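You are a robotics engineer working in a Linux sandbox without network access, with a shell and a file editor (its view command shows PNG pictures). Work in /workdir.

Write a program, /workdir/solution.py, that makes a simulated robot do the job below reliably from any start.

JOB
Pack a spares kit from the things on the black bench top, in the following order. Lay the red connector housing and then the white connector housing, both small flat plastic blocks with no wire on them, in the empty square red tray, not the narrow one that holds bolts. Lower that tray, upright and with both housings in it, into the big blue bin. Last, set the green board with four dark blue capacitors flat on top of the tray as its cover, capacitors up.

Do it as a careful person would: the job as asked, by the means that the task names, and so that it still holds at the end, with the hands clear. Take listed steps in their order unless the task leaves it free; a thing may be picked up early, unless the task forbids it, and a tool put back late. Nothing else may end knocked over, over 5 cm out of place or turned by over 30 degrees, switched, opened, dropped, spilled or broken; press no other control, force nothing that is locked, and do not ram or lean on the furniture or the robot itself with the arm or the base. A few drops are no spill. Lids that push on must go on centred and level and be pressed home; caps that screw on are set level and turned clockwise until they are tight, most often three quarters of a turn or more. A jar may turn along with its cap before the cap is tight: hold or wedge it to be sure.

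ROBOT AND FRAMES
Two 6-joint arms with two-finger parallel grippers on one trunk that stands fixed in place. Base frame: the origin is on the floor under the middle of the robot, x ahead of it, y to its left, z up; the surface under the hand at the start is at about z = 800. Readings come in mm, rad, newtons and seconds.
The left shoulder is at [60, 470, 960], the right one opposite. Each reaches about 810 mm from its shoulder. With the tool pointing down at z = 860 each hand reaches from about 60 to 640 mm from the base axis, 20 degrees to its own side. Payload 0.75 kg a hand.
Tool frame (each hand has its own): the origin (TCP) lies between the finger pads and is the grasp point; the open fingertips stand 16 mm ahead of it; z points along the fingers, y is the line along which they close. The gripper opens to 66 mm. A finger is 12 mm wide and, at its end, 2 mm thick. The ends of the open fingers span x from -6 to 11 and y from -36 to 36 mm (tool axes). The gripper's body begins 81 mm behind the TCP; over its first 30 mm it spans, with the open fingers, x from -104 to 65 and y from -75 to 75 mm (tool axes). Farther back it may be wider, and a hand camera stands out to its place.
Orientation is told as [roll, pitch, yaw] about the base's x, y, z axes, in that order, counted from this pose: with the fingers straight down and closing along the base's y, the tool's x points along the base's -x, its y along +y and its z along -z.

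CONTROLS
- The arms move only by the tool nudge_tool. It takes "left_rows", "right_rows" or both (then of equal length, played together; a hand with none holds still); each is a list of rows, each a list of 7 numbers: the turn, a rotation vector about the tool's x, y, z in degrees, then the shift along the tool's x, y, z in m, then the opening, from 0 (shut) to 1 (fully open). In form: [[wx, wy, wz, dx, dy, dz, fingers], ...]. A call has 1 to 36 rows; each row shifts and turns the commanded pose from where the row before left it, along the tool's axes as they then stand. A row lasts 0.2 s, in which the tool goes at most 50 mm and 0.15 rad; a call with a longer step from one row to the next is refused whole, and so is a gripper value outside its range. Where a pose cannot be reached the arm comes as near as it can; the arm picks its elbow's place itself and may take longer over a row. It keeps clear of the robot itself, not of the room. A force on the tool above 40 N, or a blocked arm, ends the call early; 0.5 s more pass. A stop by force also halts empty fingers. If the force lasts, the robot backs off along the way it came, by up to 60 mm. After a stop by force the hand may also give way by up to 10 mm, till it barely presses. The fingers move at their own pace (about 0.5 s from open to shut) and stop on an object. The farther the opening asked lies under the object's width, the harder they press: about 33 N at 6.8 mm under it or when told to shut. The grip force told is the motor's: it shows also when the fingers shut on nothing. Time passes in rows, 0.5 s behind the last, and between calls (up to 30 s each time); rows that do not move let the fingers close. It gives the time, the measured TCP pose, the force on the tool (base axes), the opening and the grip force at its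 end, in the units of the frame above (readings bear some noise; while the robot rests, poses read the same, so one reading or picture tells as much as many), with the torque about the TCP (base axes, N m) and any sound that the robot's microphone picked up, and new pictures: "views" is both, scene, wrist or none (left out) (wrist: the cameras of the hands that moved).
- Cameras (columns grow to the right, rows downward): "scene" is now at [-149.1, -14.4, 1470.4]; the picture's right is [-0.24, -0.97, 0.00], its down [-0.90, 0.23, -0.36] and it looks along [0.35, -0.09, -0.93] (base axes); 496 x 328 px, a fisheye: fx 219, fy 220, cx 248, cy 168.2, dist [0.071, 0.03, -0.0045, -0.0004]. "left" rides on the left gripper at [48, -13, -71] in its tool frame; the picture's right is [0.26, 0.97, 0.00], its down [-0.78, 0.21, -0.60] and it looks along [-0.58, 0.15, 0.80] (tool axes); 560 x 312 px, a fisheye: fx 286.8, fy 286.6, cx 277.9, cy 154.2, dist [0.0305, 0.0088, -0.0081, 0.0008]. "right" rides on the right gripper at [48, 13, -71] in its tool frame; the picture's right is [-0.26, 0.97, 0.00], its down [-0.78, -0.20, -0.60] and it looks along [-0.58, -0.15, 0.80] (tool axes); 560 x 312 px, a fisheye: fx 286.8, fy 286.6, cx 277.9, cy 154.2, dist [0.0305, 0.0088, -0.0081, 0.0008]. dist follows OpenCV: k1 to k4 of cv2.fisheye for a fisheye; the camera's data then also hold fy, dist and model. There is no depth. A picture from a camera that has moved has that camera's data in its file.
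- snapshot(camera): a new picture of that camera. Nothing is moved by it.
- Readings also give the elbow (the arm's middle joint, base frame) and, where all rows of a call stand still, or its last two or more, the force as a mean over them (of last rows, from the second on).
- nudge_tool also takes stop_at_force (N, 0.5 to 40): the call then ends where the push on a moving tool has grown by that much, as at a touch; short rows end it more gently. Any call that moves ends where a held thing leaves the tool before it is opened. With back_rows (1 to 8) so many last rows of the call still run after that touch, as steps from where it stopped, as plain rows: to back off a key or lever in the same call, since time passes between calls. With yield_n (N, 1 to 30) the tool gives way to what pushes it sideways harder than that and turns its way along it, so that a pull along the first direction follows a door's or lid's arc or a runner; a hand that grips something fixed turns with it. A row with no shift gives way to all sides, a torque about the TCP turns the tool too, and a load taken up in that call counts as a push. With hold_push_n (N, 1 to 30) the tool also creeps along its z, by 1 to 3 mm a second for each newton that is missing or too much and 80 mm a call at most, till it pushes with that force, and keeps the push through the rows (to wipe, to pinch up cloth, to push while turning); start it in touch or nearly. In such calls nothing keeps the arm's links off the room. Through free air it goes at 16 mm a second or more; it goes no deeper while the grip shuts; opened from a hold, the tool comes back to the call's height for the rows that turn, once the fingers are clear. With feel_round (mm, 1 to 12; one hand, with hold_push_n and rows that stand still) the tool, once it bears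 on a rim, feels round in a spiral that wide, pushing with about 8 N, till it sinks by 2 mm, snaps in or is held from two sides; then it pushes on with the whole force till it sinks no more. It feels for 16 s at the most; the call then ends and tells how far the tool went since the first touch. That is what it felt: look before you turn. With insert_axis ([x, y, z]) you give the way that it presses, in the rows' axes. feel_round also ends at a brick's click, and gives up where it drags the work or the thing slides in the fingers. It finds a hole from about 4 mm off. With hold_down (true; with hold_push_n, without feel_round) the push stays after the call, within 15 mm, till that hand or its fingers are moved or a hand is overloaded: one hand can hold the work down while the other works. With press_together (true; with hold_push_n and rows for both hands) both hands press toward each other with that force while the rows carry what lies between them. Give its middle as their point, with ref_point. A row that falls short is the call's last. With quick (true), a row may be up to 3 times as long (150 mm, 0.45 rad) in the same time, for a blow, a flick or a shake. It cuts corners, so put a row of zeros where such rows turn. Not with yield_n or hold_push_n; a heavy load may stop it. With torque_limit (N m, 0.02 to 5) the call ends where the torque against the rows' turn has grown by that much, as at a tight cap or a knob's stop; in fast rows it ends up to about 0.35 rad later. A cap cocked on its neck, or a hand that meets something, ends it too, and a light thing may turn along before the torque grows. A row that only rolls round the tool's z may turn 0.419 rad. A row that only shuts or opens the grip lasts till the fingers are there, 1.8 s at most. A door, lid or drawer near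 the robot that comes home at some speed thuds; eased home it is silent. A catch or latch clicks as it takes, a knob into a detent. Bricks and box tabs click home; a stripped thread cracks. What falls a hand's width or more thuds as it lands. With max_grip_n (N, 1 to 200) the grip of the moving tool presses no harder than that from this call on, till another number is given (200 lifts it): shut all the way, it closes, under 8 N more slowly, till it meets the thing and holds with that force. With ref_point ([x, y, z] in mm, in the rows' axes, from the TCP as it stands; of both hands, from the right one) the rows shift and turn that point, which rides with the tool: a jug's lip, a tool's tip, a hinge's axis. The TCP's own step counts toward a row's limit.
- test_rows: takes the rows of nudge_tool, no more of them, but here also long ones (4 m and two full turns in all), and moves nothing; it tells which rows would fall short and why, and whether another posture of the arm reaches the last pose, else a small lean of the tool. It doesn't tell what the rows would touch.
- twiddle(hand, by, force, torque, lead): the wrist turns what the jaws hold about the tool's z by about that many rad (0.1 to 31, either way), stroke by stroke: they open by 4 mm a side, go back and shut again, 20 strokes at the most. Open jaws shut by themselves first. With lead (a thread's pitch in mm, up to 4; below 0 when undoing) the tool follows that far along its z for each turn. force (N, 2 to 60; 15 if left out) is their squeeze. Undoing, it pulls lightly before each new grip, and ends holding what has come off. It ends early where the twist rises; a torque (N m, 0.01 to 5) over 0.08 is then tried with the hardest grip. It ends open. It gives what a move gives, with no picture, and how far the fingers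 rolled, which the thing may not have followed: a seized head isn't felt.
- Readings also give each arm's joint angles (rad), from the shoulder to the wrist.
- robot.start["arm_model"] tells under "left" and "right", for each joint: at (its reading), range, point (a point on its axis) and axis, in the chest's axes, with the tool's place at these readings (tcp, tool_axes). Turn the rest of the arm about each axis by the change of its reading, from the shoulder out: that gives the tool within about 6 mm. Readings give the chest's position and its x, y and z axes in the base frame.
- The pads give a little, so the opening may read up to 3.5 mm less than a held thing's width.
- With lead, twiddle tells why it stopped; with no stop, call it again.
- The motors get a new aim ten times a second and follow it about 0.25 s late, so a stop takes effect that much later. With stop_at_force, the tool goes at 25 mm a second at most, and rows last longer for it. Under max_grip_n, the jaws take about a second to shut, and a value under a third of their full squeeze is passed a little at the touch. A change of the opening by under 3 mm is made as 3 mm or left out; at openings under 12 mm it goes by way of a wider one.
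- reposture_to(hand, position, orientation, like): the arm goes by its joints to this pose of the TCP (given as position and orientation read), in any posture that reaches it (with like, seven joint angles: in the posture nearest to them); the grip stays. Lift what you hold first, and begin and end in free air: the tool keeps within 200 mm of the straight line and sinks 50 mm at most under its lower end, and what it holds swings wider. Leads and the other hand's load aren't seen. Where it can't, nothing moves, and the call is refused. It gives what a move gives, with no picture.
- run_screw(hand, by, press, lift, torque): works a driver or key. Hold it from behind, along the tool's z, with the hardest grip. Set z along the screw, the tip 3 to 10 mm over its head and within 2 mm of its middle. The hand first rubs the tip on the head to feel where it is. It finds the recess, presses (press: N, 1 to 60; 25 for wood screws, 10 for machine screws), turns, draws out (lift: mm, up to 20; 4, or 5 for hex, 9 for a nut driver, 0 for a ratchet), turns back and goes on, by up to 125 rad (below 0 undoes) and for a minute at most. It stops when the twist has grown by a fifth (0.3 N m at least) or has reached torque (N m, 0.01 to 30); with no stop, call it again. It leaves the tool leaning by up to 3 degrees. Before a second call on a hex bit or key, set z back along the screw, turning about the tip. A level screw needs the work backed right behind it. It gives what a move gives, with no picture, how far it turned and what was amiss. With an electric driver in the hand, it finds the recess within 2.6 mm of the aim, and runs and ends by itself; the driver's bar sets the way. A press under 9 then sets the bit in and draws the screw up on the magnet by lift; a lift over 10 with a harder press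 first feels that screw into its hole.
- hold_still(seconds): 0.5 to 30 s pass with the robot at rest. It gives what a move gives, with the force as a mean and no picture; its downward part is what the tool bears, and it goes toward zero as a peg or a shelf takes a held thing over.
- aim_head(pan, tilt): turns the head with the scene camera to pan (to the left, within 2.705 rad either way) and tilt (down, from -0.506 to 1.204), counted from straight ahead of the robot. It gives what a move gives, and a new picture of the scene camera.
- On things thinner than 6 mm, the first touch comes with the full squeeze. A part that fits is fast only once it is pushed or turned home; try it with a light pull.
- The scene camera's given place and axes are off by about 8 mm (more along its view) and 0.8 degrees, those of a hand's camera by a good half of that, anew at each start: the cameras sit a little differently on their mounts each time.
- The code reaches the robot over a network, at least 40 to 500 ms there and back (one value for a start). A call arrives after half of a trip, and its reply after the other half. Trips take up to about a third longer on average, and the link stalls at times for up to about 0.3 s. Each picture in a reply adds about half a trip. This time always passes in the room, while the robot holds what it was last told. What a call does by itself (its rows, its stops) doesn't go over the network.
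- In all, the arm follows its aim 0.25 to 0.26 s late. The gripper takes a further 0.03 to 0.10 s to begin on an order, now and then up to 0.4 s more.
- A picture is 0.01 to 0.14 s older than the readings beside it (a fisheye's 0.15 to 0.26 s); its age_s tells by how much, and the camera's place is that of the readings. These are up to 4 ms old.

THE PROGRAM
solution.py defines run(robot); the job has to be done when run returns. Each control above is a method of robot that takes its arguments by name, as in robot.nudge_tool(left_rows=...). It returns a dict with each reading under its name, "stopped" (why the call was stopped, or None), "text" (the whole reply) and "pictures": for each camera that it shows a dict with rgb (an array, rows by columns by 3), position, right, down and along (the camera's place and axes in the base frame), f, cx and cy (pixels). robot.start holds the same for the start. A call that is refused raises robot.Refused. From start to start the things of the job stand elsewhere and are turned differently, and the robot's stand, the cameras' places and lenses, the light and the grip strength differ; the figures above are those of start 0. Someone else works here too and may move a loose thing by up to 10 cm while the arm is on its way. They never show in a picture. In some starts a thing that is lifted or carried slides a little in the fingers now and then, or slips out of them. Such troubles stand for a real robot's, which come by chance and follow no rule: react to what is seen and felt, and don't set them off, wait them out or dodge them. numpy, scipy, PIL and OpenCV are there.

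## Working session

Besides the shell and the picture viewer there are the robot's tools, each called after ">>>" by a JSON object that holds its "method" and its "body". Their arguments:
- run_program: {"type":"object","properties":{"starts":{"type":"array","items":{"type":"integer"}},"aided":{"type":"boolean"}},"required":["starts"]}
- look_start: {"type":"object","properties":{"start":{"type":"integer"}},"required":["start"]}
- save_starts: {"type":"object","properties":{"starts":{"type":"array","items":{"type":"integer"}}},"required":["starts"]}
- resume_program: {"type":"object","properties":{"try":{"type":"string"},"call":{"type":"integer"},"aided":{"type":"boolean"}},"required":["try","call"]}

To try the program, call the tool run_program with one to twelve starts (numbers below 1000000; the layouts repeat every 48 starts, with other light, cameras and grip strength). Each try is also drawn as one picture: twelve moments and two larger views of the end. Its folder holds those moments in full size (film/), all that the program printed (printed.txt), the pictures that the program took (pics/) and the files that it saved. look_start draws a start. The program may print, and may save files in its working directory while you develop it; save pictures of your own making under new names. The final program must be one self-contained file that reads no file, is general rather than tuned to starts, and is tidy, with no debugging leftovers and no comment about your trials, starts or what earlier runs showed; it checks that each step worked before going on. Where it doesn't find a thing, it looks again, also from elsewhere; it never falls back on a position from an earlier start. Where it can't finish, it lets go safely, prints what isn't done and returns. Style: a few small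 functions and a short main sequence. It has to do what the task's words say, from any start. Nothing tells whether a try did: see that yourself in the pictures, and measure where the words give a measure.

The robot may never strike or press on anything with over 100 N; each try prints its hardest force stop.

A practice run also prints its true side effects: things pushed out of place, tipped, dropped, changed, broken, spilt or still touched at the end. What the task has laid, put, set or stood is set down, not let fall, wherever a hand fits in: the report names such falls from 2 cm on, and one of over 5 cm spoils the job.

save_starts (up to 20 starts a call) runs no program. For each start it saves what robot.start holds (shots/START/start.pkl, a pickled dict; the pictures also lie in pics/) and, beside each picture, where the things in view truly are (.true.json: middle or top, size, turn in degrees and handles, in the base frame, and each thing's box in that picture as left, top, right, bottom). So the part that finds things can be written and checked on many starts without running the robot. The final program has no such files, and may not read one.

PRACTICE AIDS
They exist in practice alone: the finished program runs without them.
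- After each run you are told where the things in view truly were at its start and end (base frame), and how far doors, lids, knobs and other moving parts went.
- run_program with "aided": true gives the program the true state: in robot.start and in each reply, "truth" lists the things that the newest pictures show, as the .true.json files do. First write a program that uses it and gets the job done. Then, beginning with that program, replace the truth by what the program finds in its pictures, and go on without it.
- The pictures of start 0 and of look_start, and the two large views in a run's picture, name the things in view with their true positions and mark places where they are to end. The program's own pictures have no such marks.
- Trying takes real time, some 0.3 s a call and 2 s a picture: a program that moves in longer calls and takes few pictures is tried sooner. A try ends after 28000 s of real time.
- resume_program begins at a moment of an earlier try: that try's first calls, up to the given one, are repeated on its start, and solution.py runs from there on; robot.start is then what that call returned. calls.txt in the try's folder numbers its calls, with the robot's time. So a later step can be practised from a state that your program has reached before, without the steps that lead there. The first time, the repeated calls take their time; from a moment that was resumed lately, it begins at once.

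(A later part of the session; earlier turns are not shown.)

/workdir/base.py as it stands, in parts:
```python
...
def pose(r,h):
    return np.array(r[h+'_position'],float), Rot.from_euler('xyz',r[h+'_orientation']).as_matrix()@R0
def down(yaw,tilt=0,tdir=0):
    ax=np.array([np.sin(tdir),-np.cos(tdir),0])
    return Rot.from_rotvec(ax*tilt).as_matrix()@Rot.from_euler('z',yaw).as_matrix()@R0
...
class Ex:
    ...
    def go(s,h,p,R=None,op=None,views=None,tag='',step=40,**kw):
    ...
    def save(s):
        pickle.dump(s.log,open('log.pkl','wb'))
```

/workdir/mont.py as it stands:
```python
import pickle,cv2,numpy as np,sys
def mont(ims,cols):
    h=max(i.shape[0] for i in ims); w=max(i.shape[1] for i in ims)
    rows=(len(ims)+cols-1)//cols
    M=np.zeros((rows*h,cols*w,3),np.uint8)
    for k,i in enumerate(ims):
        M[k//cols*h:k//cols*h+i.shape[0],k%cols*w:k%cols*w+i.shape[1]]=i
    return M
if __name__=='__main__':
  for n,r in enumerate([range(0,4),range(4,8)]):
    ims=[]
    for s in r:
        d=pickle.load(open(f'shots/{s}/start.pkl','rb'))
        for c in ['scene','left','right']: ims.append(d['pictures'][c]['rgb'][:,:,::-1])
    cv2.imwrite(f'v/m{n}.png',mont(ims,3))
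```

View /workdir/v/a.png

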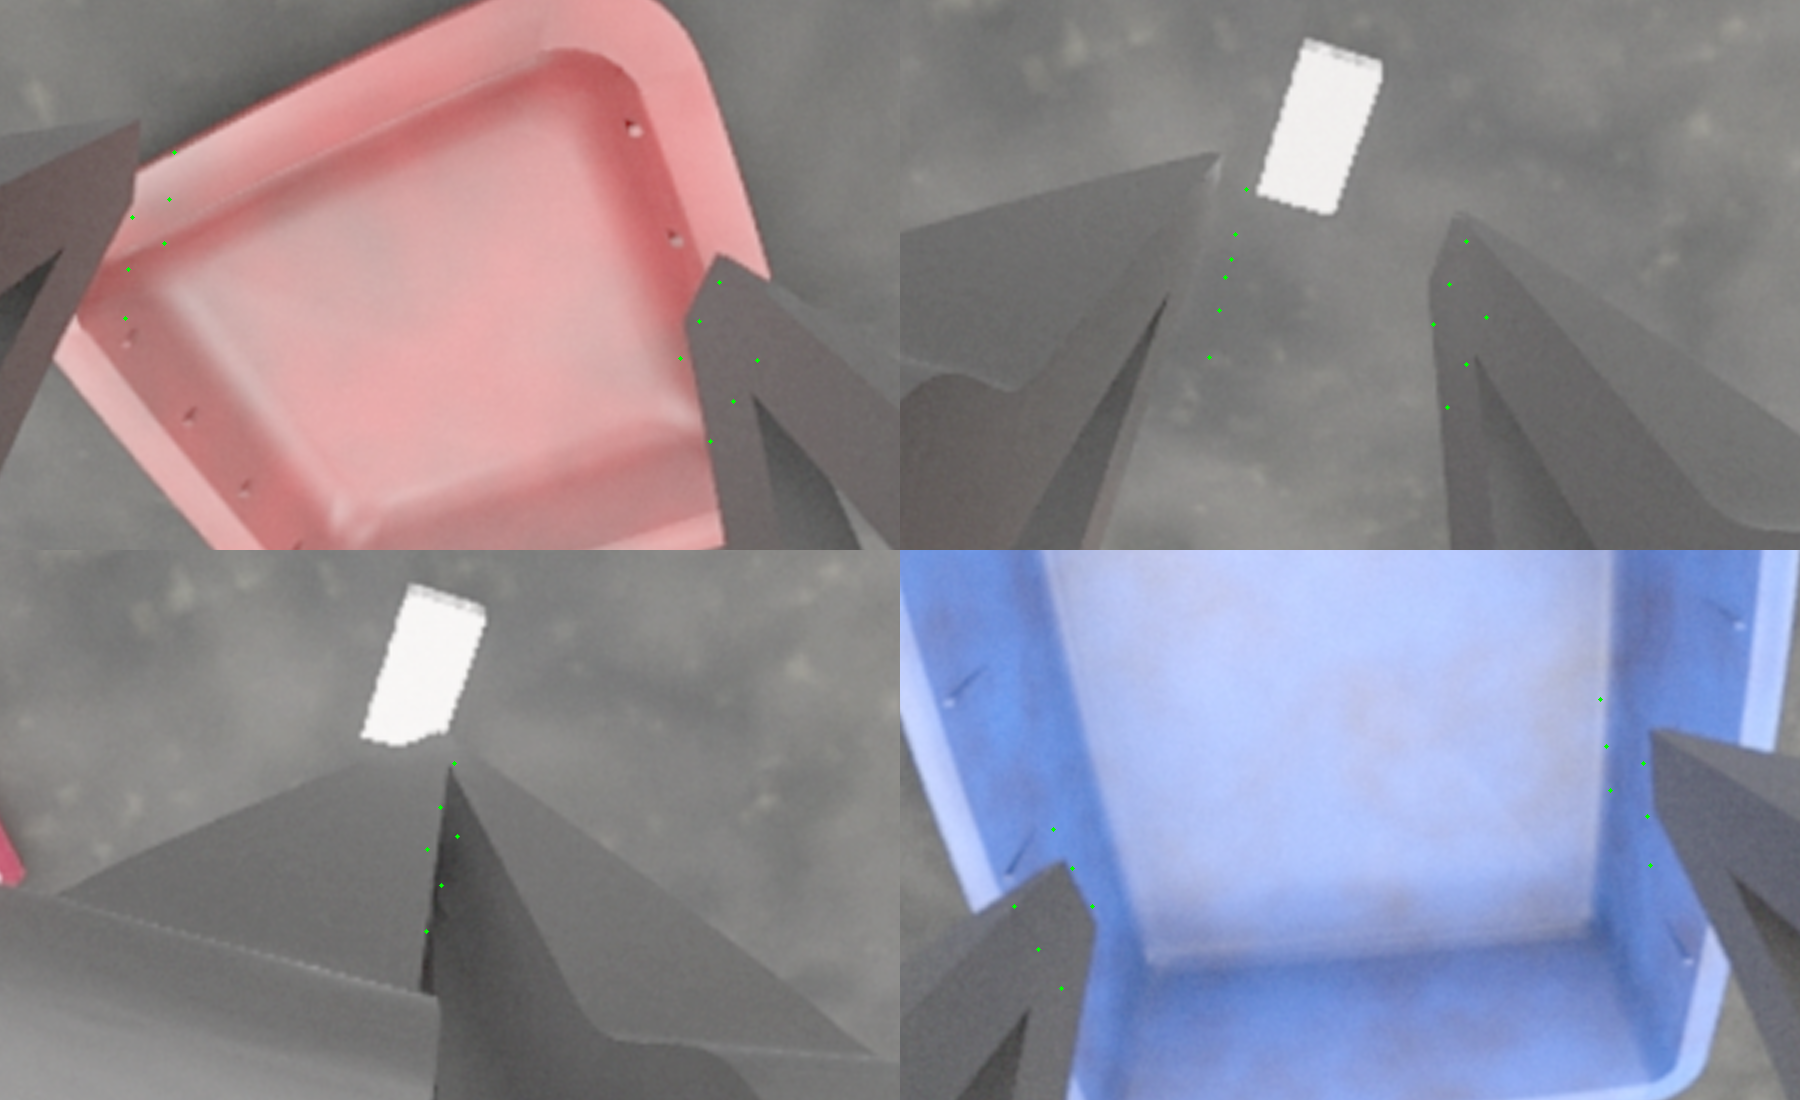

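```bash
cd /workdir; cat > ex2.py <<'E'
def look(e,h,p,R,tag,op=None):
    e.go(h,p,R,op=op,tag=tag+'_m');return e.go(h,p,R,tag=tag,views='wrist')
def run(robot):
    e=Ex(robot)
    T={t['name']:t for t in robot.start['truth'] if 'centre' in t}
    S={'left':np.array([60,470,960.]),'right':np.array([60,-470,960.])}
    rng=np.random.default_rng(1)
    try:
        for h,sg in(('left',1),('right',-1)):
            for op in (1,.6,.25):
                look(e,h,[380,sg*300,1150],down(0,1.1,0),'wall',op)
            e.go(h,[250,sg*400,1050],down(0),op=1,tag='park')
        r=robot.aim_head(pan=0,tilt=0.85);e.log.append(('head',None,r))
        for t in r['truth']:
            if 'centre' in t:T[t['name']]=t
        for h,sg,names in(('left',1,['capacitor board','red connector tray']),('right',-1,['red connector tray','blue rework bin'])):
            for n in names:
                c=np.array(T[n]['centre']);az=np.arctan2(c[1]-S[h][1],c[0]-S[h][0])
                for dy,hh,tl in[(-1.6,70,0),(-.8,110,0),(0,70,0),(0,130,.3),(.8,70,0),(1.6,100,0),(2.4,80,0)]:
                    yaw=az+dy*sg
                    if 'bin' in n: hh+=110
                    back=35 if 'bin' not in n else 90
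                    p=np.array([c[0]-back*np.cos(yaw),c[1]-back*np.sin(yaw),c[2]+20+hh])
                    while True:
                        R=down(yaw,tl,az)
                        if np.linalg.norm(p-200*R[:,2]-S[h])<585 or tl>1:break
                        tl+=.05
                    look(e,h,p,R,n)
                e.go(h,[e.cmd[h][0][0]*.8,e.cmd[h][0][1],1020],down(az),tag='up')
            e.go(h,[250,sg*400,1050],down(0),op=1,tag='park')
    finally:
        e.save()
E
cat base.py ex2.py > solution.py
```

```text
(no output)
```

>>> {"method": "run_program", "body": {"starts": [1,4,10,19], "aided": true}}

```text
start 1: the program ran to its end; ended at 138 s after 77 calls; force stops 0; side effects: none; picture: runs/005_start1/film.png
truly, at the start (base frame, mm): connector housing middle [280.0, -57.0, 804.0], turned 178.0 degrees; red connector tray top [472.0, 87.0, 803.0], turned -74.0 degrees; connector housing middle [275.0, 52.0, 804.0], turned 146.0 degrees; red connector tray middle [472.0, 87.0, 811.0], turned -74.0 degrees; blue rework bin middle [369.0, -328.0, 840.0], turned 83.0 degrees; capacitor board middle [317.0, 246.0, 825.0], turned 22.0 degrees; brass nut middle [540.0, 280.0, 807.0], turned -80.0 degrees; hex bolt middle [545.0, 295.0, 808.0], turned -109.0 degrees; hex bolt middle [560.0, 275.0, 808.0], turned -74.0 degrees; red bolt tray middle [569.0, 288.0, 811.0], turned -91.0 degrees
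truly, at the end (base frame, mm): connector housing middle [280.0, -57.0, 804.0], turned 178.0 degrees; red connector tray top [472.0, 87.0, 803.0], turned -74.0 degrees; connector housing middle [275.0, 52.0, 804.0], turned 146.0 degrees; red connector tray middle [472.0, 87.0, 811.0], turned -74.0 degrees; blue rework bin middle [369.0, -328.0, 840.0], turned 83.0 degrees; capacitor board middle [317.0, 246.0, 825.0], turned 22.0 degrees; brass nut middle [540.0, 280.0, 807.0], turned -80.0 degrees; hex bolt middle [545.0, 295.0, 808.0], turned -109.0 degrees; brass nut middle [569.0, 303.0, 807.0], turned 172.0 degrees; hex bolt middle [560.0, 275.0, 808.0], turned -74.0 degrees; red bolt tray middle [569.0, 288.0, 811.0], turned -91.0 degrees
truly, parts that move: bare chassis fan rotor turns from 0 (shut) to 360 (open) degrees: -0 at the start, -0 to -0 on the way, -0 at the end
right t 112.3 cmd [468.3 121.8 911. ] err [-1.4 -0.  -0.4] rot [-0.7  0.1  0. ] F [-15.3, -22.8, 0.7] gap 66.0 0.1 
up right t 114.5 cmd [ 374.7  121.8 1020. ] err [ 68.4   0.9 -72.4] rot [ 36.5  22.5 -92.9] F [-7.5, -8.4, 0.6] gap 66.0 0.0 
blue rework bin_m right t 118.4 cmd [ 409.  -408.6 1040. ] err [-490.3  571.1 -161.5] rot [ 36.2  21.7 -93.1] F [7.7, -23.6, -0.1] gap 66.0 0.1 
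blue rework bin right t 119.4 cmd [ 409.  -408.6 1040. ] err [-490.7  571.6 -161.5] rot [ 36.2  21.6 -93.1] F [8.5, -22.4, 0.3] gap 66.0 0.0 
blue rework bin_m right t 121.8 cmd [ 339.  -412.8 1080. ] err [-429.8  607.2 -129.1] rot [ 36.3  21.3 -92.2] F [10.0, -30.2, -4.3] gap 66.0 0.0 
blue rework bin right t 122.9 cmd [ 339.  -412.8 1080. ] err [-429.7  607.6 -128.8] rot [ 36.3  21.3 -92.4] F [10.3, -30.0, -4.4] gap 66.0 0.0 
blue rework bin_m right t 124.5 cmd [ 287.2 -365.6 1040. ] err [-366.6  571.1  -87.9] rot [ 38.1   8.8 -57.8] F [4.0, -14.7, -0.2] gap 66.0 0.0 
blue rework bin right t 125.5 cmd [ 287.2 -365.6 1040. ] err [-366.5  571.3  -87.7] rot [ 38.1   8.8 -57.8] F [4.2, -12.4, 0.9] gap 66.0 0.2 
blue rework bin_m right t 126.7 cmd [ 287.2 -365.6 1100. ] err [-364.8  569.2 -160.6] rot [ 38.4  24.7 -52. ] F [-4.4, 14.6, 1.2] gap 66.0 0.2 
blue rework bin right t 127.7 cmd [ 287.2 -365.6 1100. ] err [-364.9  569.2 -160.7] rot [ 38.4  24.7 -52. ] F [-4.3, 13.6, 0.8] gap 66.0 0.1 
blue rework bin_m right t 129.1 cmd [ 285.1 -295.5 1040. ] err [-356.4  506.2  -90.7] rot [ 37.   -3.  -19.6] F [1.5, -6.9, 3.2] gap 66.0 0.1 
blue rework bin right t 130.1 cmd [ 285.1 -295.5 1040. ] err [-356.4  506.3  -90.5] rot [ 37.1  -2.9 -19.6] F [0.6, -6.5, 2.7] gap 66.0 0.1 
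blue rework bin_m right t 132.3 cmd [ 333.8 -245.2 1070. ] err [-364.7  457.6  -96.8] rot [35.8 -6.9 -6.6] F [0.6, -6.6, -5.7] gap 66.0 0.1 
blue rework bin right t 133.3 cmd [ 333.8 -245.2 1070. ] err [-364.8  457.7  -98.3] rot [35.7 -6.9 -6.6] F [1.0, -6.3, -4.9] gap 66.0 0.0 
blue rework bin_m right t 134.5 cmd [ 403.9 -245.  1050. ] err [-432.8  456.5  -62.6] rot [ 32.1 -20.5  36.7] F [-3.8, 17.0, 9.4] gap 66.0 0.0 
blue rework bin right t 135.6 cmd [ 403.9 -245.  1050. ] err [-432.5  456.5  -62.4] rot [ 32.2 -20.5  36.7] F [-4.2, 17.7, 9.2] gap 66.0 0.1 
up right t 137.2 cmd [ 323.1 -245.  1020. ] err [-357.5  455.8  -40.4] rot [ 36.   18.4 -78.9] F [-3.7, 20.3, 10.7] gap 66.0 0.1 
park right t 138.3 cmd [ 250. -400. 1050.] err [-291.1  611.1  -91.4] rot [ 36.    8.9 -55.6] F [1.1, -1.1, -5.4] gap 66.0 0.0

start 4: the program ran to its end; ended at 125 s after 77 calls; force stops 0; side effects: none; picture: runs/005_start4/film.png
truly, at the start (base frame, mm): connector housing middle [305.0, 60.0, 804.0], turned -30.0 degrees; red connector tray top [411.0, -32.0, 803.0], turned -57.0 degrees; connector housing middle [313.0, 109.0, 804.0], turned -58.0 degrees; red connector tray middle [411.0, -32.0, 811.0], turned -57.0 degrees; blue rework bin middle [339.0, -272.0, 840.0], turned 91.0 degrees; capacitor board middle [437.0, 153.0, 825.0], turned -13.0 degrees; brass nut middle [540.0, 280.0, 807.0], turned -80.0 degrees; hex bolt middle [545.0, 295.0, 808.0], turned -109.0 degrees; hex bolt middle [560.0, 275.0, 808.0], turned -74.0 degrees; driver bit middle [694.0, -114.0, 818.0], slid to 0.0 (shut 0.0, open 3.0); red bolt tray middle [569.0, 288.0, 811.0], turned -91.0 degrees; brass nut middle [569.0, 303.0, 807.0], turned 172.0 degrees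; hex bolt middle [580.0, 296.0, 808.0], turned 155.0 degrees; current knob middle [787.0, -196.0, 960.0], turned to 0.0 degrees (shut -135.0, open 135.0); hex bolt middle [595.0, 285.0, 808.0], turned 149.0 degrees
truly, at the end (base frame, mm): connector housing middle [305.0, 60.0, 804.0], turned -30.0 degrees; red connector tray top [411.0, -32.0, 803.0], turned -57.0 degrees; connector housing middle [313.0, 109.0, 804.0], turned -58.0 degrees; red connector tray middle [411.0, -32.0, 811.0], turned -57.0 degrees; blue rework bin middle [339.0, -272.0, 840.0], turned 91.0 degrees; capacitor board middle [437.0, 153.0, 825.0], turned -13.0 degrees; first spare panel lamp wire connector middle [260.0, -638.0, 1009.0], turned -117.0 degrees; first spare panel lamp twisted wires middle [257.0, -672.0, 1002.0]; first spare panel arc force wire connector middle [277.0, -685.0, 1054.0], turned -136.0 degrees; first spare panel arc force twisted wires middle [265.0, -700.0, 1018.0]; first spare panel current twisted wires middle [231.0, -716.0, 1015.0]; bare chassis fan rotor middle [434.0, -676.0, 923.0], turned to -0.0 degrees (shut 0.0, open 360.0); front panel middle [230.0, -712.0, 905.0], turned -90.0 degrees; first spare panel meter twisted wires middle [290.0, -760.0, 1044.0]; bare chassis middle [428.0, -810.0, 910.0], turned -90.0 degrees
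truly, parts that move: driver bit slides from 0 (shut) to 3 (open) mm: 0 at the start, 0 to 0 on the way, 0 at the end; current knob turns from -135 (shut) to 135 (open) degrees: 0 at the start, 0 to 0 on the way, 0 at the end; bare chassis fan rotor turns from 0 (shut) to 360 (open) degrees: -0 at the start, -0 to -0 on the way, -0 at the end; bare chassis breaker toggle turns from -25 (shut) to 25 (open) degrees: -25 at the start, -25 to -25 on the way, -25 at the end; right pallet stop turns from 0 (shut) to 175 (open) degrees: -0 at the start, -0 to -0 on the way, -0 at the end; driver direction switch turns from 0 (shut) to 90 (open) degrees: 0 at the start, 0 to 0 on the way, 0 at the end; coupler sleeve slides from 0 (shut) to 4 (open) mm: -0 at the start, -0 to -0 on the way, -0 at the end
.2] gap 65.7 0.1 
red connector tray_m right t 93.2 cmd [408.7   2.9 911. ] err [-0.1  1.3  4.1] rot [ 0.2 -0.6  0.6] F [0.6, 1.3, 5.4] gap 65.7 0.0 
red connector tray right t 94.0 cmd [408.7   2.9 911. ] err [0.2 1.3 3.8] rot [ 0.2 -0.6  0.5] F [0.7, 1.7, 4.8] gap 65.7 0.0 
up right t 98.5 cmd [ 327.     2.9 1020. ] err [ 1.3 -1.  -0.4] rot [-0.1 -0.3 -0.6] F [-7.9, -16.2, -5.5] gap 65.7 0.1 
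blue rework bin_m right t 101.3 cmd [ 393.2 -343.8 1040. ] err [ 2.1  0.8 -8.2] rot [-0.   0.8 -0.1] F [14.6, 5.5, 2.9] gap 65.7 0.1 
blue rework bin right t 102.1 cmd [ 393.2 -343.8 1040. ] err [ 1.7 -1.  -9. ] rot [-0.1  0.9 -0. ] F [14.8, 5.9, 3.9] gap 65.7 0.1 
blue rework bin_m right t 104.1 cmd [ 325.2 -360.9 1080. ] err [ 2.9 -0.2 -4.2] rot [0.3 0.4 0.3] F [11.2, 3.6, 3.9] gap 65.7 0.1 
blue rework bin right t 104.9 cmd [ 325.2 -360.9 1080. ] err [ 2.4 -0.3 -4.2] rot [0.2 0.4 0.2] F [13.0, 4.7, 3.7] gap 65.7 0.2 
blue rework bin_m right t 106.9 cmd [ 265.6 -324.1 1040. ] err [ 1.6 -0.7 -2.5] rot [-0.2  0.4  0.1] F [10.3, 5.5, 5.8] gap 65.7 0.2 
blue rework bin right t 107.7 cmd [ 265.6 -324.1 1040. ] err [ 1.1 -0.5 -2.8] rot [-0.2  0.4  0.1] F [9.2, 5.0, 4.6] gap 65.7 0.0 
blue rework bin_m right t 108.9 cmd [ 265.6 -324.1 1100. ] err [-1.5 -0.4 -6.5] rot [-0.6  1.1 -0.2] F [1.7, 1.9, -4.1] gap 65.7 0.1 
blue rework bin right t 109.8 cmd [ 265.6 -324.1 1100. ] err [-1.4 -0.4 -5.1] rot [-0.4  0.7 -0.1] F [3.0, 3.6, -1.8] gap 65.7 0.0 
blue rework bin_m right t 111.8 cmd [ 250.5 -255.6 1040. ] err [-1.  -3.1  0.9] rot [ 0.3 -0.6  0.3] F [-5.0, -8.2, -3.4] gap 65.7 0.0 
blue rework bin right t 112.6 cmd [ 250.5 -255.6 1040. ] err [-1.1 -2.7  0.8] rot [ 0.3 -0.6  0.2] F [-5.3, -7.3, -3.5] gap 65.7 0.1 
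blue rework bin_m right t 114.6 cmd [ 289.1 -197.1 1070. ] err [-0.9 -2.  -0.1] rot [ 0.1 -0.4  0.2] F [-7.2, -9.8, -6.6] gap 65.7 0.1 
blue rework bin right t 115.4 cmd [ 289.1 -197.1 1070. ] err [-0.7 -1.6  0.1] rot [ 0.1 -0.4  0.1] F [-7.0, -10.2, -7.2] gap 65.7 0.0 
blue rework bin_m right t 117.4 cmd [ 357.9 -184.  1050. ] err [-1.6 -1.1  1.7] rot [ 0.2 -0.3  0.6] F [-10.9, -9.9, -6.7] gap 65.7 0.1 
blue rework bin right t 118.2 cmd [ 357.9 -184.  1050. ] err [-0.8 -1.1  1.7] rot [ 0.2 -0.3  0.3] F [-6.2, -5.5, -1.4] gap 65.7 0.2 
up right t 122.8 cmd [ 286.4 -184.  1020. ] err [ 1.9  1.2 -7.6] rot [-0.9  0.2 -0.5] F [9.2, 11.6, 2.9] gap 65.7 0.0 
park right t 124.5 cmd [ 250. -400. 1050.] err [ 3.3  2.1 -2.5] rot [0.2 0.  0.3] F [9.9, 4.6, 3.3] gap 65.7 0.0

start 10: the program ran to its end; ended at 134 s after 77 calls; force stops 0; side effects: none; picture: runs/005_start10/film.png
truly, at the start (base frame, mm): connector housing middle [304.0, 68.0, 804.0], turned -152.0 degrees; red connector tray top [435.0, 41.0, 803.0], turned 68.0 degrees; connector housing middle [219.0, -98.0, 804.0], turned -18.0 degrees; red connector tray middle [435.0, 41.0, 811.0], turned 68.0 degrees; blue rework bin middle [472.0, -327.0, 840.0], turned -150.0 degrees; capacitor board middle [362.0, 358.0, 825.0], turned 72.0 degrees; brass nut middle [540.0, 280.0, 807.0], turned -80.0 degrees; hex bolt middle [560.0, 275.0, 808.0], turned -74.0 degrees; red bolt tray middle [569.0, 288.0, 811.0], turned -91.0 degrees
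truly, at the end (base frame, mm): connector housing middle [304.0, 68.0, 804.0], turned -152.0 degrees; red connector tray top [435.0, 41.0, 803.0], turned 68.0 degrees; connector housing middle [219.0, -98.0, 804.0], turned -18.0 degrees; red connector tray middle [435.0, 41.0, 811.0], turned 68.0 degrees; blue rework bin middle [472.0, -327.0, 840.0], turned -150.0 degrees; capacitor board middle [430.0, 379.0, 825.0], turned 73.0 degrees; brass nut middle [540.0, 280.0, 807.0], turned -80.0 degrees; hex bolt middle [545.0, 295.0, 808.0], turned -109.0 degrees; brass nut middle [569.0, 303.0, 807.0], turned 172.0 degrees; hex bolt middle [560.0, 275.0, 808.0], turned -74.0 degrees; red bolt tray middle [569.0, 288.0, 811.0], turned -91.0 degrees; hex bolt middle [580.0, 296.0, 808.0], turned 155.0 degrees; hex bolt middle [595.0, 285.0, 808.0], turned 149.0 degrees
truly, parts that move: bare chassis fan rotor turns from 0 (shut) to 360 (open) degrees: -0 at the start, -0 to -0 on the way, -0 at the end; left pallet stop turns from 0 (shut) to 175 (open) degrees: -0 at the start, -0 to -0 on the way, -0 at the end
t t 105.2 cmd [431.2  75.8 911. ] err [-0.7  0.3  1.8] rot [-0.2 -0.1  0.1] F [-12.1, -16.4, 0.2] gap 65.8 0.0 
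up right t 107.6 cmd [ 345.    75.8 1020. ] err [ 53.7  -1.  -64.3] rot [ 19.1  11.7 -81.6] F [-5.6, -9.6, 0.5] gap 65.8 0.1 
blue rework bin_m right t 111.4 cmd [ 504.  -411.1 1040. ] err [-562.1  275.3 -175. ] rot [ 19.5  10.9 -81.5] F [-3.2, 8.1, -1.4] gap 65.8 0.0 
blue rework bin right t 112.3 cmd [ 504.  -411.1 1040. ] err [-563.5  274.7 -175. ] rot [ 19.6  10.9 -81.2] F [-2.4, 7.7, -2.3] gap 65.8 0.1 
blue rework bin_m right t 114.5 cmd [ 433.9 -408.6 1080. ] err [-503.8  318.3 -152.8] rot [ 20.1  11.3 -80.3] F [4.5, -11.7, -2.0] gap 65.8 0.0 
blue rework bin right t 115.5 cmd [ 433.9 -408.6 1080. ] err [-503.9  319.3 -152.2] rot [ 20.1  11.3 -80.5] F [4.9, -10.7, -1.1] gap 65.8 0.1 
blue rework bin_m right t 117.7 cmd [ 387.  -356.5 1040. ] err [-411.   330.6 -127.2] rot [ 19.7  11.  -80.4] F [2.1, -12.5, 0.5] gap 65.8 0.1 
blue rework bin right t 118.6 cmd [ 387.  -356.5 1040. ] err [-410.9  331.1 -127.2] rot [ 19.7  11.1 -80.6] F [2.2, -11.7, 1.6] gap 65.8 0.1 
blue rework bin_m right t 120.1 cmd [ 387.  -356.5 1100. ] err [-415.5  312.9 -131.4] rot [ 19.7  11.8 -81.2] F [5.3, -13.1, -2.4] gap 65.8 0.2 
blue rework bin right t 121.0 cmd [ 387.  -356.5 1100. ] err [-415.5  312.7 -130.8] rot [ 19.6  11.7 -81.2] F [5.1, -13.0, -2.3] gap 65.8 0.0 
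blue rework bin_m right t 122.0 cmd [ 391.6 -286.6 1040. ] err [-420.1  243.   -70.7] rot [  8.7  -9.3 -38. ] F [3.1, -10.9, -0.9] gap 65.8 0.1 
blue rework bin right t 123.0 cmd [ 391.6 -286.6 1040. ] err [-420.1  243.1  -70.6] rot [  8.7  -9.3 -38. ] F [1.9, -9.2, -0.8] gap 65.8 0.0 
blue rework bin_m right t 124.0 cmd [ 445.  -241.2 1070. ] err [-470.6  198.7 -100.7] rot [  4.3 -11.6   7. ] F [0.7, -6.0, 0.7] gap 65.8 0.0 
blue rework bin right t 125.0 cmd [ 445.  -241.2 1070. ] err [-470.   198.7 -100.8] rot [  4.2 -11.6   6.9] F [1.3, -6.0, 0.3] gap 65.8 0.1 
blue rework bin_m right t 126.0 cmd [ 514.8 -247.8 1050. ] err [-537.9  205.6  -80.8] rot [ -0.6 -12.5  52.3] F [0.7, -6.7, -0.1] gap 65.8 0.0 
blue rework bin right t 126.9 cmd [ 514.8 -247.8 1050. ] err [-537.9  205.7  -80.7] rot [ -0.6 -12.5  52.2] F [0.9, -4.7, 0.1] gap 65.8 0.1 
up right t 131.6 cmd [ 411.8 -247.8 1020. ] err [-487.3  128.2 -107. ] rot [ -1.8 -12.6  51.5] F [-7.2, 13.1, -1.9] gap 65.8 0.0 
park right t 133.5 cmd [ 250. -400. 1050.] err [-311.    61.1 -116.3] rot [ -0.2 -13.2  52.2] F [-8.4, 6.6, -0.7] gap 65.8 0.2

start 19: the program ran to its end; ended at 137 s after 77 calls; force stops 0; side effects: none; picture: runs/005_start19/film.png
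truly, at the start (base frame, mm): connector housing middle [249.0, 114.0, 804.0], turned -156.0 degrees; red connector tray top [406.0, 27.0, 803.0], turned 19.0 degrees; connector housing middle [272.0, -45.0, 804.0], turned 110.0 degrees; red connector tray middle [406.0, 27.0, 811.0], turned 19.0 degrees; blue rework bin middle [348.0, -243.0, 840.0], turned 138.0 degrees; capacitor board middle [351.0, 293.0, 825.0], turned 152.0 degrees; brass nut middle [540.0, 280.0, 807.0], turned -80.0 degrees; hex bolt middle [545.0, 295.0, 808.0], turned -109.0 degrees; hex bolt middle [560.0, 275.0, 808.0], turned -74.0 degrees; red bolt tray middle [569.0, 288.0, 811.0], turned -91.0 degrees
truly, at the end (base frame, mm): red connector tray top [406.0, 27.0, 803.0], turned 19.0 degrees; connector housing middle [272.0, -45.0, 804.0], turned 110.0 degrees; red connector tray middle [406.0, 27.0, 811.0], turned 19.0 degrees; blue rework bin middle [348.0, -243.0, 840.0], turned 138.0 degrees; capacitor board middle [354.0, 243.0, 825.0], turned 150.0 degrees; hex bolt middle [545.0, 295.0, 808.0], turned -109.0 degrees; red bolt tray middle [569.0, 288.0, 811.0], turned -91.0 degrees
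truly, parts that move: bare chassis fan rotor turns from 0 (shut) to 360 (open) degrees: -0 at the start, -0 to -0 on the way, -0 at the end; left pallet stop turns from 0 (shut) to 175 (open) degrees: -0 at the start, -0 to -0 on the way, -0 at the end
ector tray right t 106.6 cmd [401.3  61.7 911. ] err [-0.6  0.3  5. ] rot [0.1 0.1 0.4] F [-5.0, -5.9, 2.4] gap 66.0 0.1 
up right t 109.7 cmd [ 321.1   61.7 1020. ] err [ 43.1  -1.9 -53.9] rot [ 11.6   7.9 -71.5] F [-8.1, -13.3, -2.5] gap 66.0 0.0 
blue rework bin_m right t 112.9 cmd [ 405.8 -312.  1040. ] err [-368.   174.8 -110.1] rot [ 10.9   6.6 -71.6] F [-1.0, 16.0, 0.0] gap 66.0 0.0 
blue rework bin right t 113.8 cmd [ 405.8 -312.  1040. ] err [-369.1  174.3 -110.3] rot [ 10.9   6.5 -71.3] F [-0.8, 15.4, 0.9] gap 66.0 0.0 
blue rework bin_m right t 116.1 cmd [ 338.7 -332.5 1080. ] err [-343.3  237.4  -95.1] rot [ 12.2   7.3 -70.8] F [3.6, -13.3, -5.2] gap 66.0 0.1 
blue rework bin right t 117.0 cmd [ 338.7 -332.5 1080. ] err [-343.5  237.9  -94.7] rot [ 12.3   7.2 -70.8] F [4.9, -12.3, -4.3] gap 66.0 0.0 
blue rework bin_m right t 119.2 cmd [ 277.3 -298.7 1040. ] err [-270.4  280.3  -77.9] rot [ 11.9   7.1 -70.4] F [1.2, -16.9, -4.0] gap 66.0 0.0 
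blue rework bin right t 120.2 cmd [ 277.3 -298.7 1040. ] err [-270.2  281.1  -78. ] rot [ 11.9   7.1 -70.6] F [1.7, -15.3, -3.5] gap 66.0 0.0 
blue rework bin_m right t 122.0 cmd [ 277.3 -298.7 1100. ] err [-268.6  268.3  -80.5] rot [ 11.8   7.5 -71. ] F [5.1, -17.7, -6.8] gap 66.0 0.0 
blue rework bin right t 123.0 cmd [ 277.3 -298.7 1100. ] err [-268.8  268.4  -80.4] rot [ 11.8   7.2 -71.2] F [4.9, -17.5, -6.2] gap 66.0 0.0 
blue rework bin_m right t 125.2 cmd [ 258.8 -231.1 1040. ] err [-195.4  252.1  -61.6] rot [ 12.4   7.  -70.3] F [-1.0, 1.1, 5.8] gap 66.0 0.1 
blue rework bin right t 126.2 cmd [ 258.8 -231.1 1040. ] err [-194.7  252.   -63.8] rot [ 12.    7.1 -70.7] F [-0.6, -4.1, 2.7] gap 66.0 0.0 
blue rework bin_m right t 127.5 cmd [ 294.4 -170.7 1070. ] err [-213.   190.3  -95.5] rot [ 12.5   3.3 -34. ] F [-0.9, 11.5, 3.6] gap 66.0 0.0 
blue rework bin right t 128.4 cmd [ 294.4 -170.7 1070. ] err [-212.9  190.1  -95.7] rot [ 12.4   3.2 -34. ] F [-1.2, 10.0, 2.6] gap 66.0 0.0 
blue rework bin_m right t 129.5 cmd [ 362.5 -154.2 1050. ] err [-279.2  172.4  -76.2] rot [12.3 -1.5 11.1] F [0.3, 3.6, 0.2] gap 66.0 0.0 
blue rework bin right t 130.5 cmd [ 362.5 -154.2 1050. ] err [-279.2  172.3  -76.3] rot [12.3 -1.5 11.1] F [-0.6, 3.9, -0.9] gap 66.0 0.0 
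up right t 135.1 cmd [ 290.  -154.2 1020. ] err [-275.6  166.8  -70.8] rot [13.2 -1.4 10.3] F [0.4, -2.3, 3.3] gap 66.0 0.0 
park right t 137.2 cmd [ 250. -400. 1050.] err [-225.1  163.2 -132.1] rot [12.7 -1.5 10.8] F [-0.2, 13.4, -1.7] gap 66.0 0.0
```

```bash
cd /workdir; python3 - <<'E'
import pickle,cv2,numpy as np
from mont import mont
for s in (1,19):
  L=pickle.load(open(f'runs/005_start{s}/log.pkl','rb'))
  for i,(tag,c,r) in enumerate(L):
    if tag=='up' and c[0]=='right':
        print(L[i-1][2]['right_joint angles']);print(r['stopped'],[l for l in r['text'].split('\n') if not l.startswith(('left','chest'))]);break
for s in (10,19):
  L=pickle.load(open(f'runs/005_start{s}/log.pkl','rb'));last=None
  for i,(tag,c,r) in enumerate(L):
    for t in r.get('truth',[]):
        if t['name']=='capacitor board' and t['centre']!=last: last=t['centre'];print(s,i,tag,r.get('t'),last,r.get('left_position'))
ims=[]
for s in (1,10):
  L=pickle.load(open(f'runs/005_start{s}/log.pkl','rb'))
  for tag,c,r in L:
    if tag=='wall': ims.append(r['pictures'][c[0]]['rgb'][:,:,::-1])
cv2.imwrite('v/a.png',mont(ims,3))
E
```

```text
[0.977, 0.951, 0.0, 0.735, -0.054, 0.667, 2.47]
None ['t: 114.5', 'right_position: [443.1, 122.7, 947.6]', 'right_orientation: [0.612, 0.28, -0.667]', 'right_force: [-7.5, -8.4, 0.6]', 'right_wrist_torque: [0.18, -0.26, -0.14]', 'right_finger_gap: 66.0', 'right_gripper_force: 0.0', 'right_joint angles: [0.939, 1.107, 0.0, 0.253, 0.227, 1.155, 1.67]', 'right_elbow: [233.8, -232.1, 1040.9]', 'right hand out of reach, approached as far as the arm can: row 6 (row 6: the arm is stretched; short by 5.0 mm and 0.105 rad)', "right joints allow a turn about the tool's z of: [1.396, -4.712]", 'head pan, tilt: [-0.002, 0.85]']
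[1.004, 0.84, 0.0, 0.775, -0.01, 1.176, 2.436]
None ['t: 109.7', 'right_position: [364.2, 59.8, 966.1]', 'right_orientation: [0.222, 0.058, -0.285]', 'right_force: [-8.1, -13.3, -2.5]', 'right_wrist_torque: [0.37, -0.13, -0.09]', 'right_finger_gap: 66.0', 'right_gripper_force: 0.0', 'right_joint angles: [1.012, 0.993, 0.0, 0.286, 0.115, 1.663, 1.323]', 'right_elbow: [210.1, -229.0, 1073.9]', 'right hand out of reach, approached as far as the arm can: row 10 (row 10: the arm is stretched; short by 7.0 mm and 0.122 rad)', "right joints allow a turn about the tool's z of: [1.745, -4.363]", 'head pan, tilt: [0.0, 0.85]']
10 0 start 0.0 [362.0, 358.0, 825.0] [280.3, 76.0, 1065.4]
10 16 capacitor board_m 26.3 [417.0, 376.0, 825.0] [370.4, 388.7, 915.7]
10 17 capacitor board 27.2 [430.0, 379.0, 825.0] [370.8, 388.8, 915.9]
19 0 start 0.0 [351.0, 293.0, 825.0] [266.2, 115.4, 1087.3]
19 17 capacitor board 27.9 [354.0, 243.0, 825.0] [367.0, 323.1, 916.7]
```

View /workdir/v/a.png

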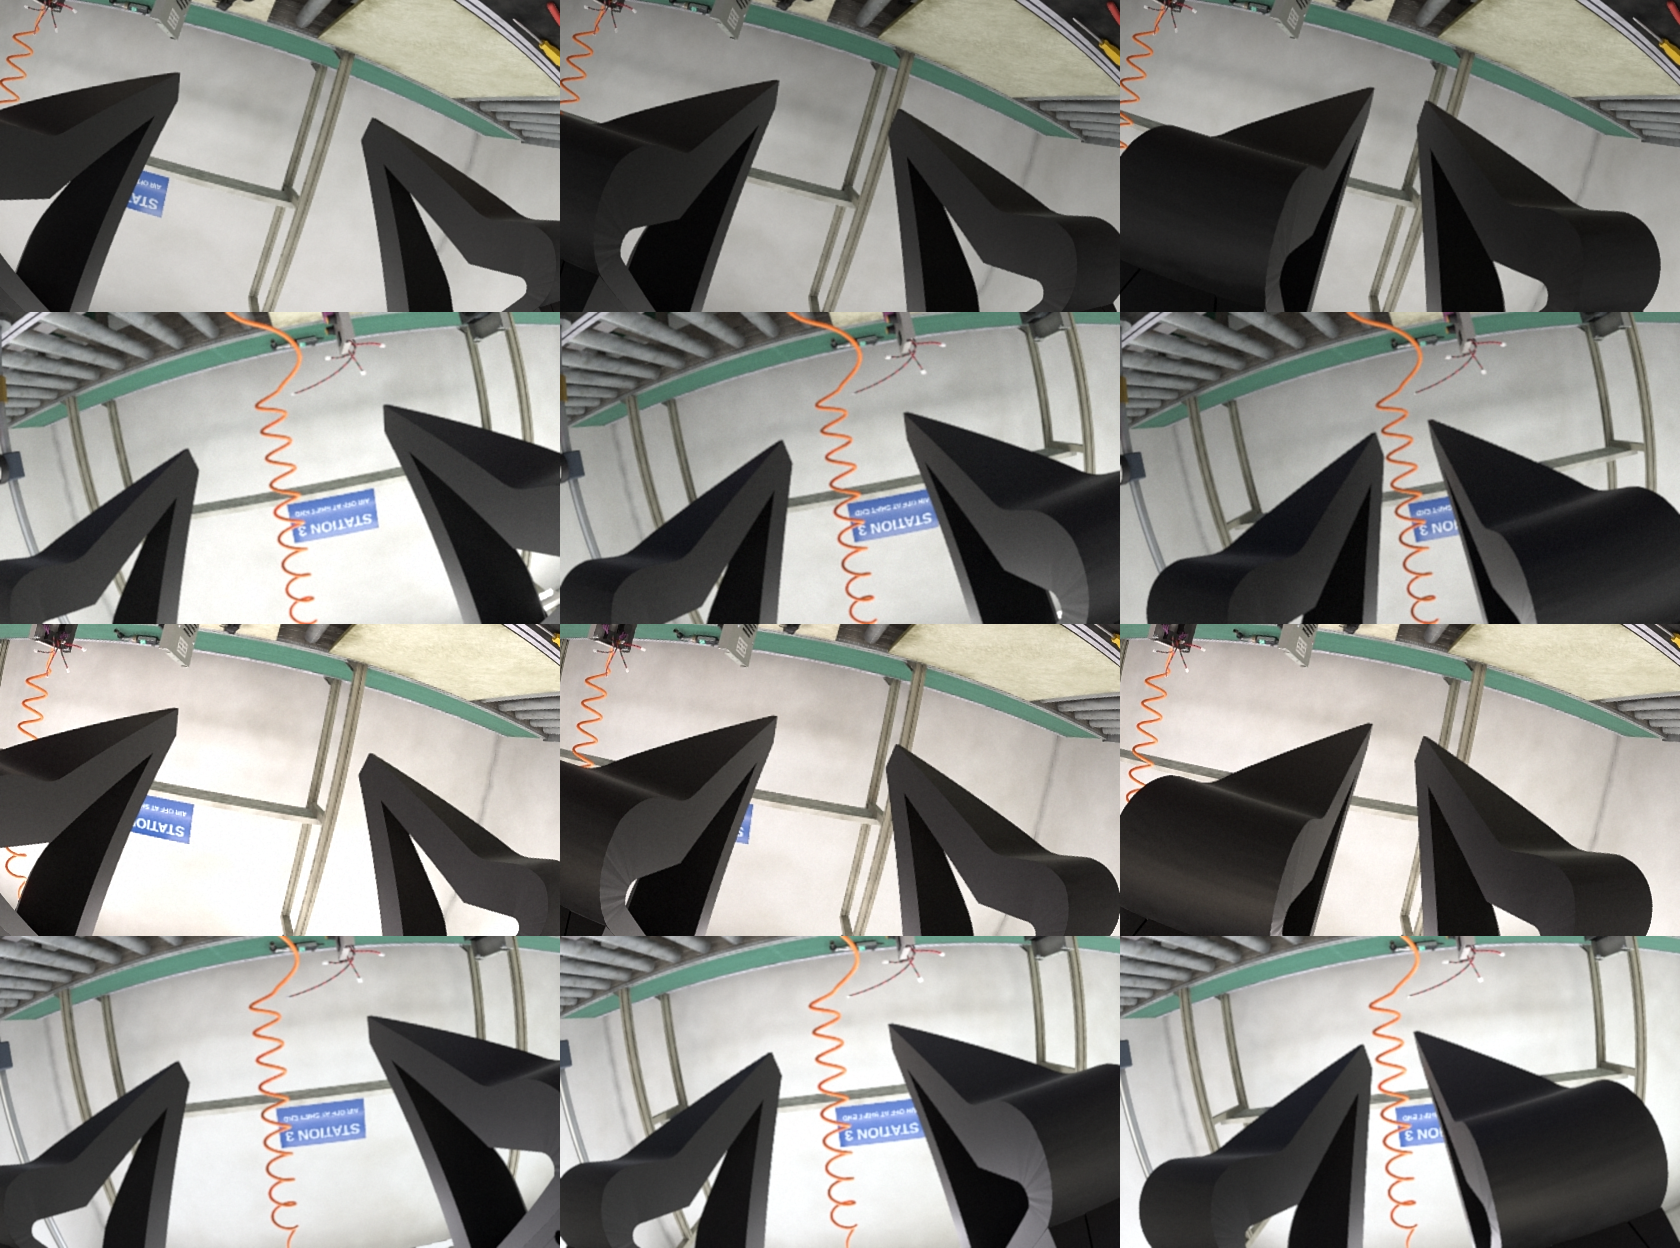

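```bash
cd /workdir; cat > kin.py <<'E'
import numpy as np
from scipy.spatial.transform import Rotation as Rot
J6=[0,1,3,4,5,6]
class Kin:
    def __init__(s,start,h):
        m=start['arm_model'][h];c=np.array(start['chest position'])
        s.at=np.array(m['at'])[J6];s.pt=np.array(m['point'])[J6]+c;s.ax=np.array(m['axis'])[J6];s.ax/=np.linalg.norm(s.ax,axis=1)[:,None]
        s.tcp=np.array(m['tcp'])+c;s.R=Rot.from_matrix(np.array(m['tool_axes']).T).as_matrix()
    def fk(s,q):
        R=np.eye(3);t=np.zeros(3);A=[];P=[]
        for a,p,d in zip(s.ax,s.pt,q-s.at):
            A.append(R@a);P.append(R@p+t)
            r=Rot.from_rotvec(a*d).as_matrix();t=t+R@(p-r@p);R=R@r
        x=R@s.tcp+t;A=np.array(A)
        return x,R@s.R,np.vstack([np.cross(A,x-np.array(P)).T,A.T])
    def ik(s,p,R,q):
        q=q.copy()
        for _ in range(10):
            x,Q,J=s.fk(q);q+=np.linalg.solve(J,np.r_[p-x,Rot.from_matrix(R@Q.T).as_rotvec()])
        return q
E
python3 - <<'E'
import pickle,numpy as np
from kin import *
from base import pose
import matplotlib; matplotlib.use('Agg'); import matplotlib.pyplot as plt
np.set_printoptions(suppress=True,precision=2,linewidth=170)
fig,ax=plt.subplots(4,6,figsize=(18,11))
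for s,col in ((1,'r'),(4,'g'),(10,'b'),(19,'k')):
  L=pickle.load(open(f'runs/005_start{s}/log.pkl','rb'))
  for hi,h in enumerate(('left','right')):
    K=Kin(L[0][2],h);qp=K.at;D=[];fe=[]
    for tag,c,r in L[1:]:
        if not c or c[0]!=h: continue
        if 'out of reach' in r['text']: break
        q=np.array(r[h+'_joint angles'])[J6];x,Q,J=K.fk(q);fe.append(x-pose(r,h)[0])
        qc=K.ik(c[1],c[2],q);tau=J.T@np.r_[np.array(r[h+'_force'])/1000,r[h+'_wrist_torque']]
        D.append([qc-q,tau,q-qp]);qp=q
    D=np.array(D);print(s,h,'fk err',np.abs(fe).max(0))
    for j in range(6):
        ax[hi,j].plot(D[:,0,j]*1000,D[:,1,j],col+'.');m=np.abs(D[:,2,j])>.01;ax[2+hi,j].plot(np.clip(D[m,2,j],-.4,.4),D[m,0,j]*1000,col+'.');ax[hi,j].grid(True);ax[2+hi,j].grid(True)
plt.tight_layout();plt.savefig('v/a.png',dpi=80)
E
```

```text
Traceback (most recent call last):
  File "<stdin>", line 4, in <module>
ModuleNotFoundError: No module named 'matplotlib'
```

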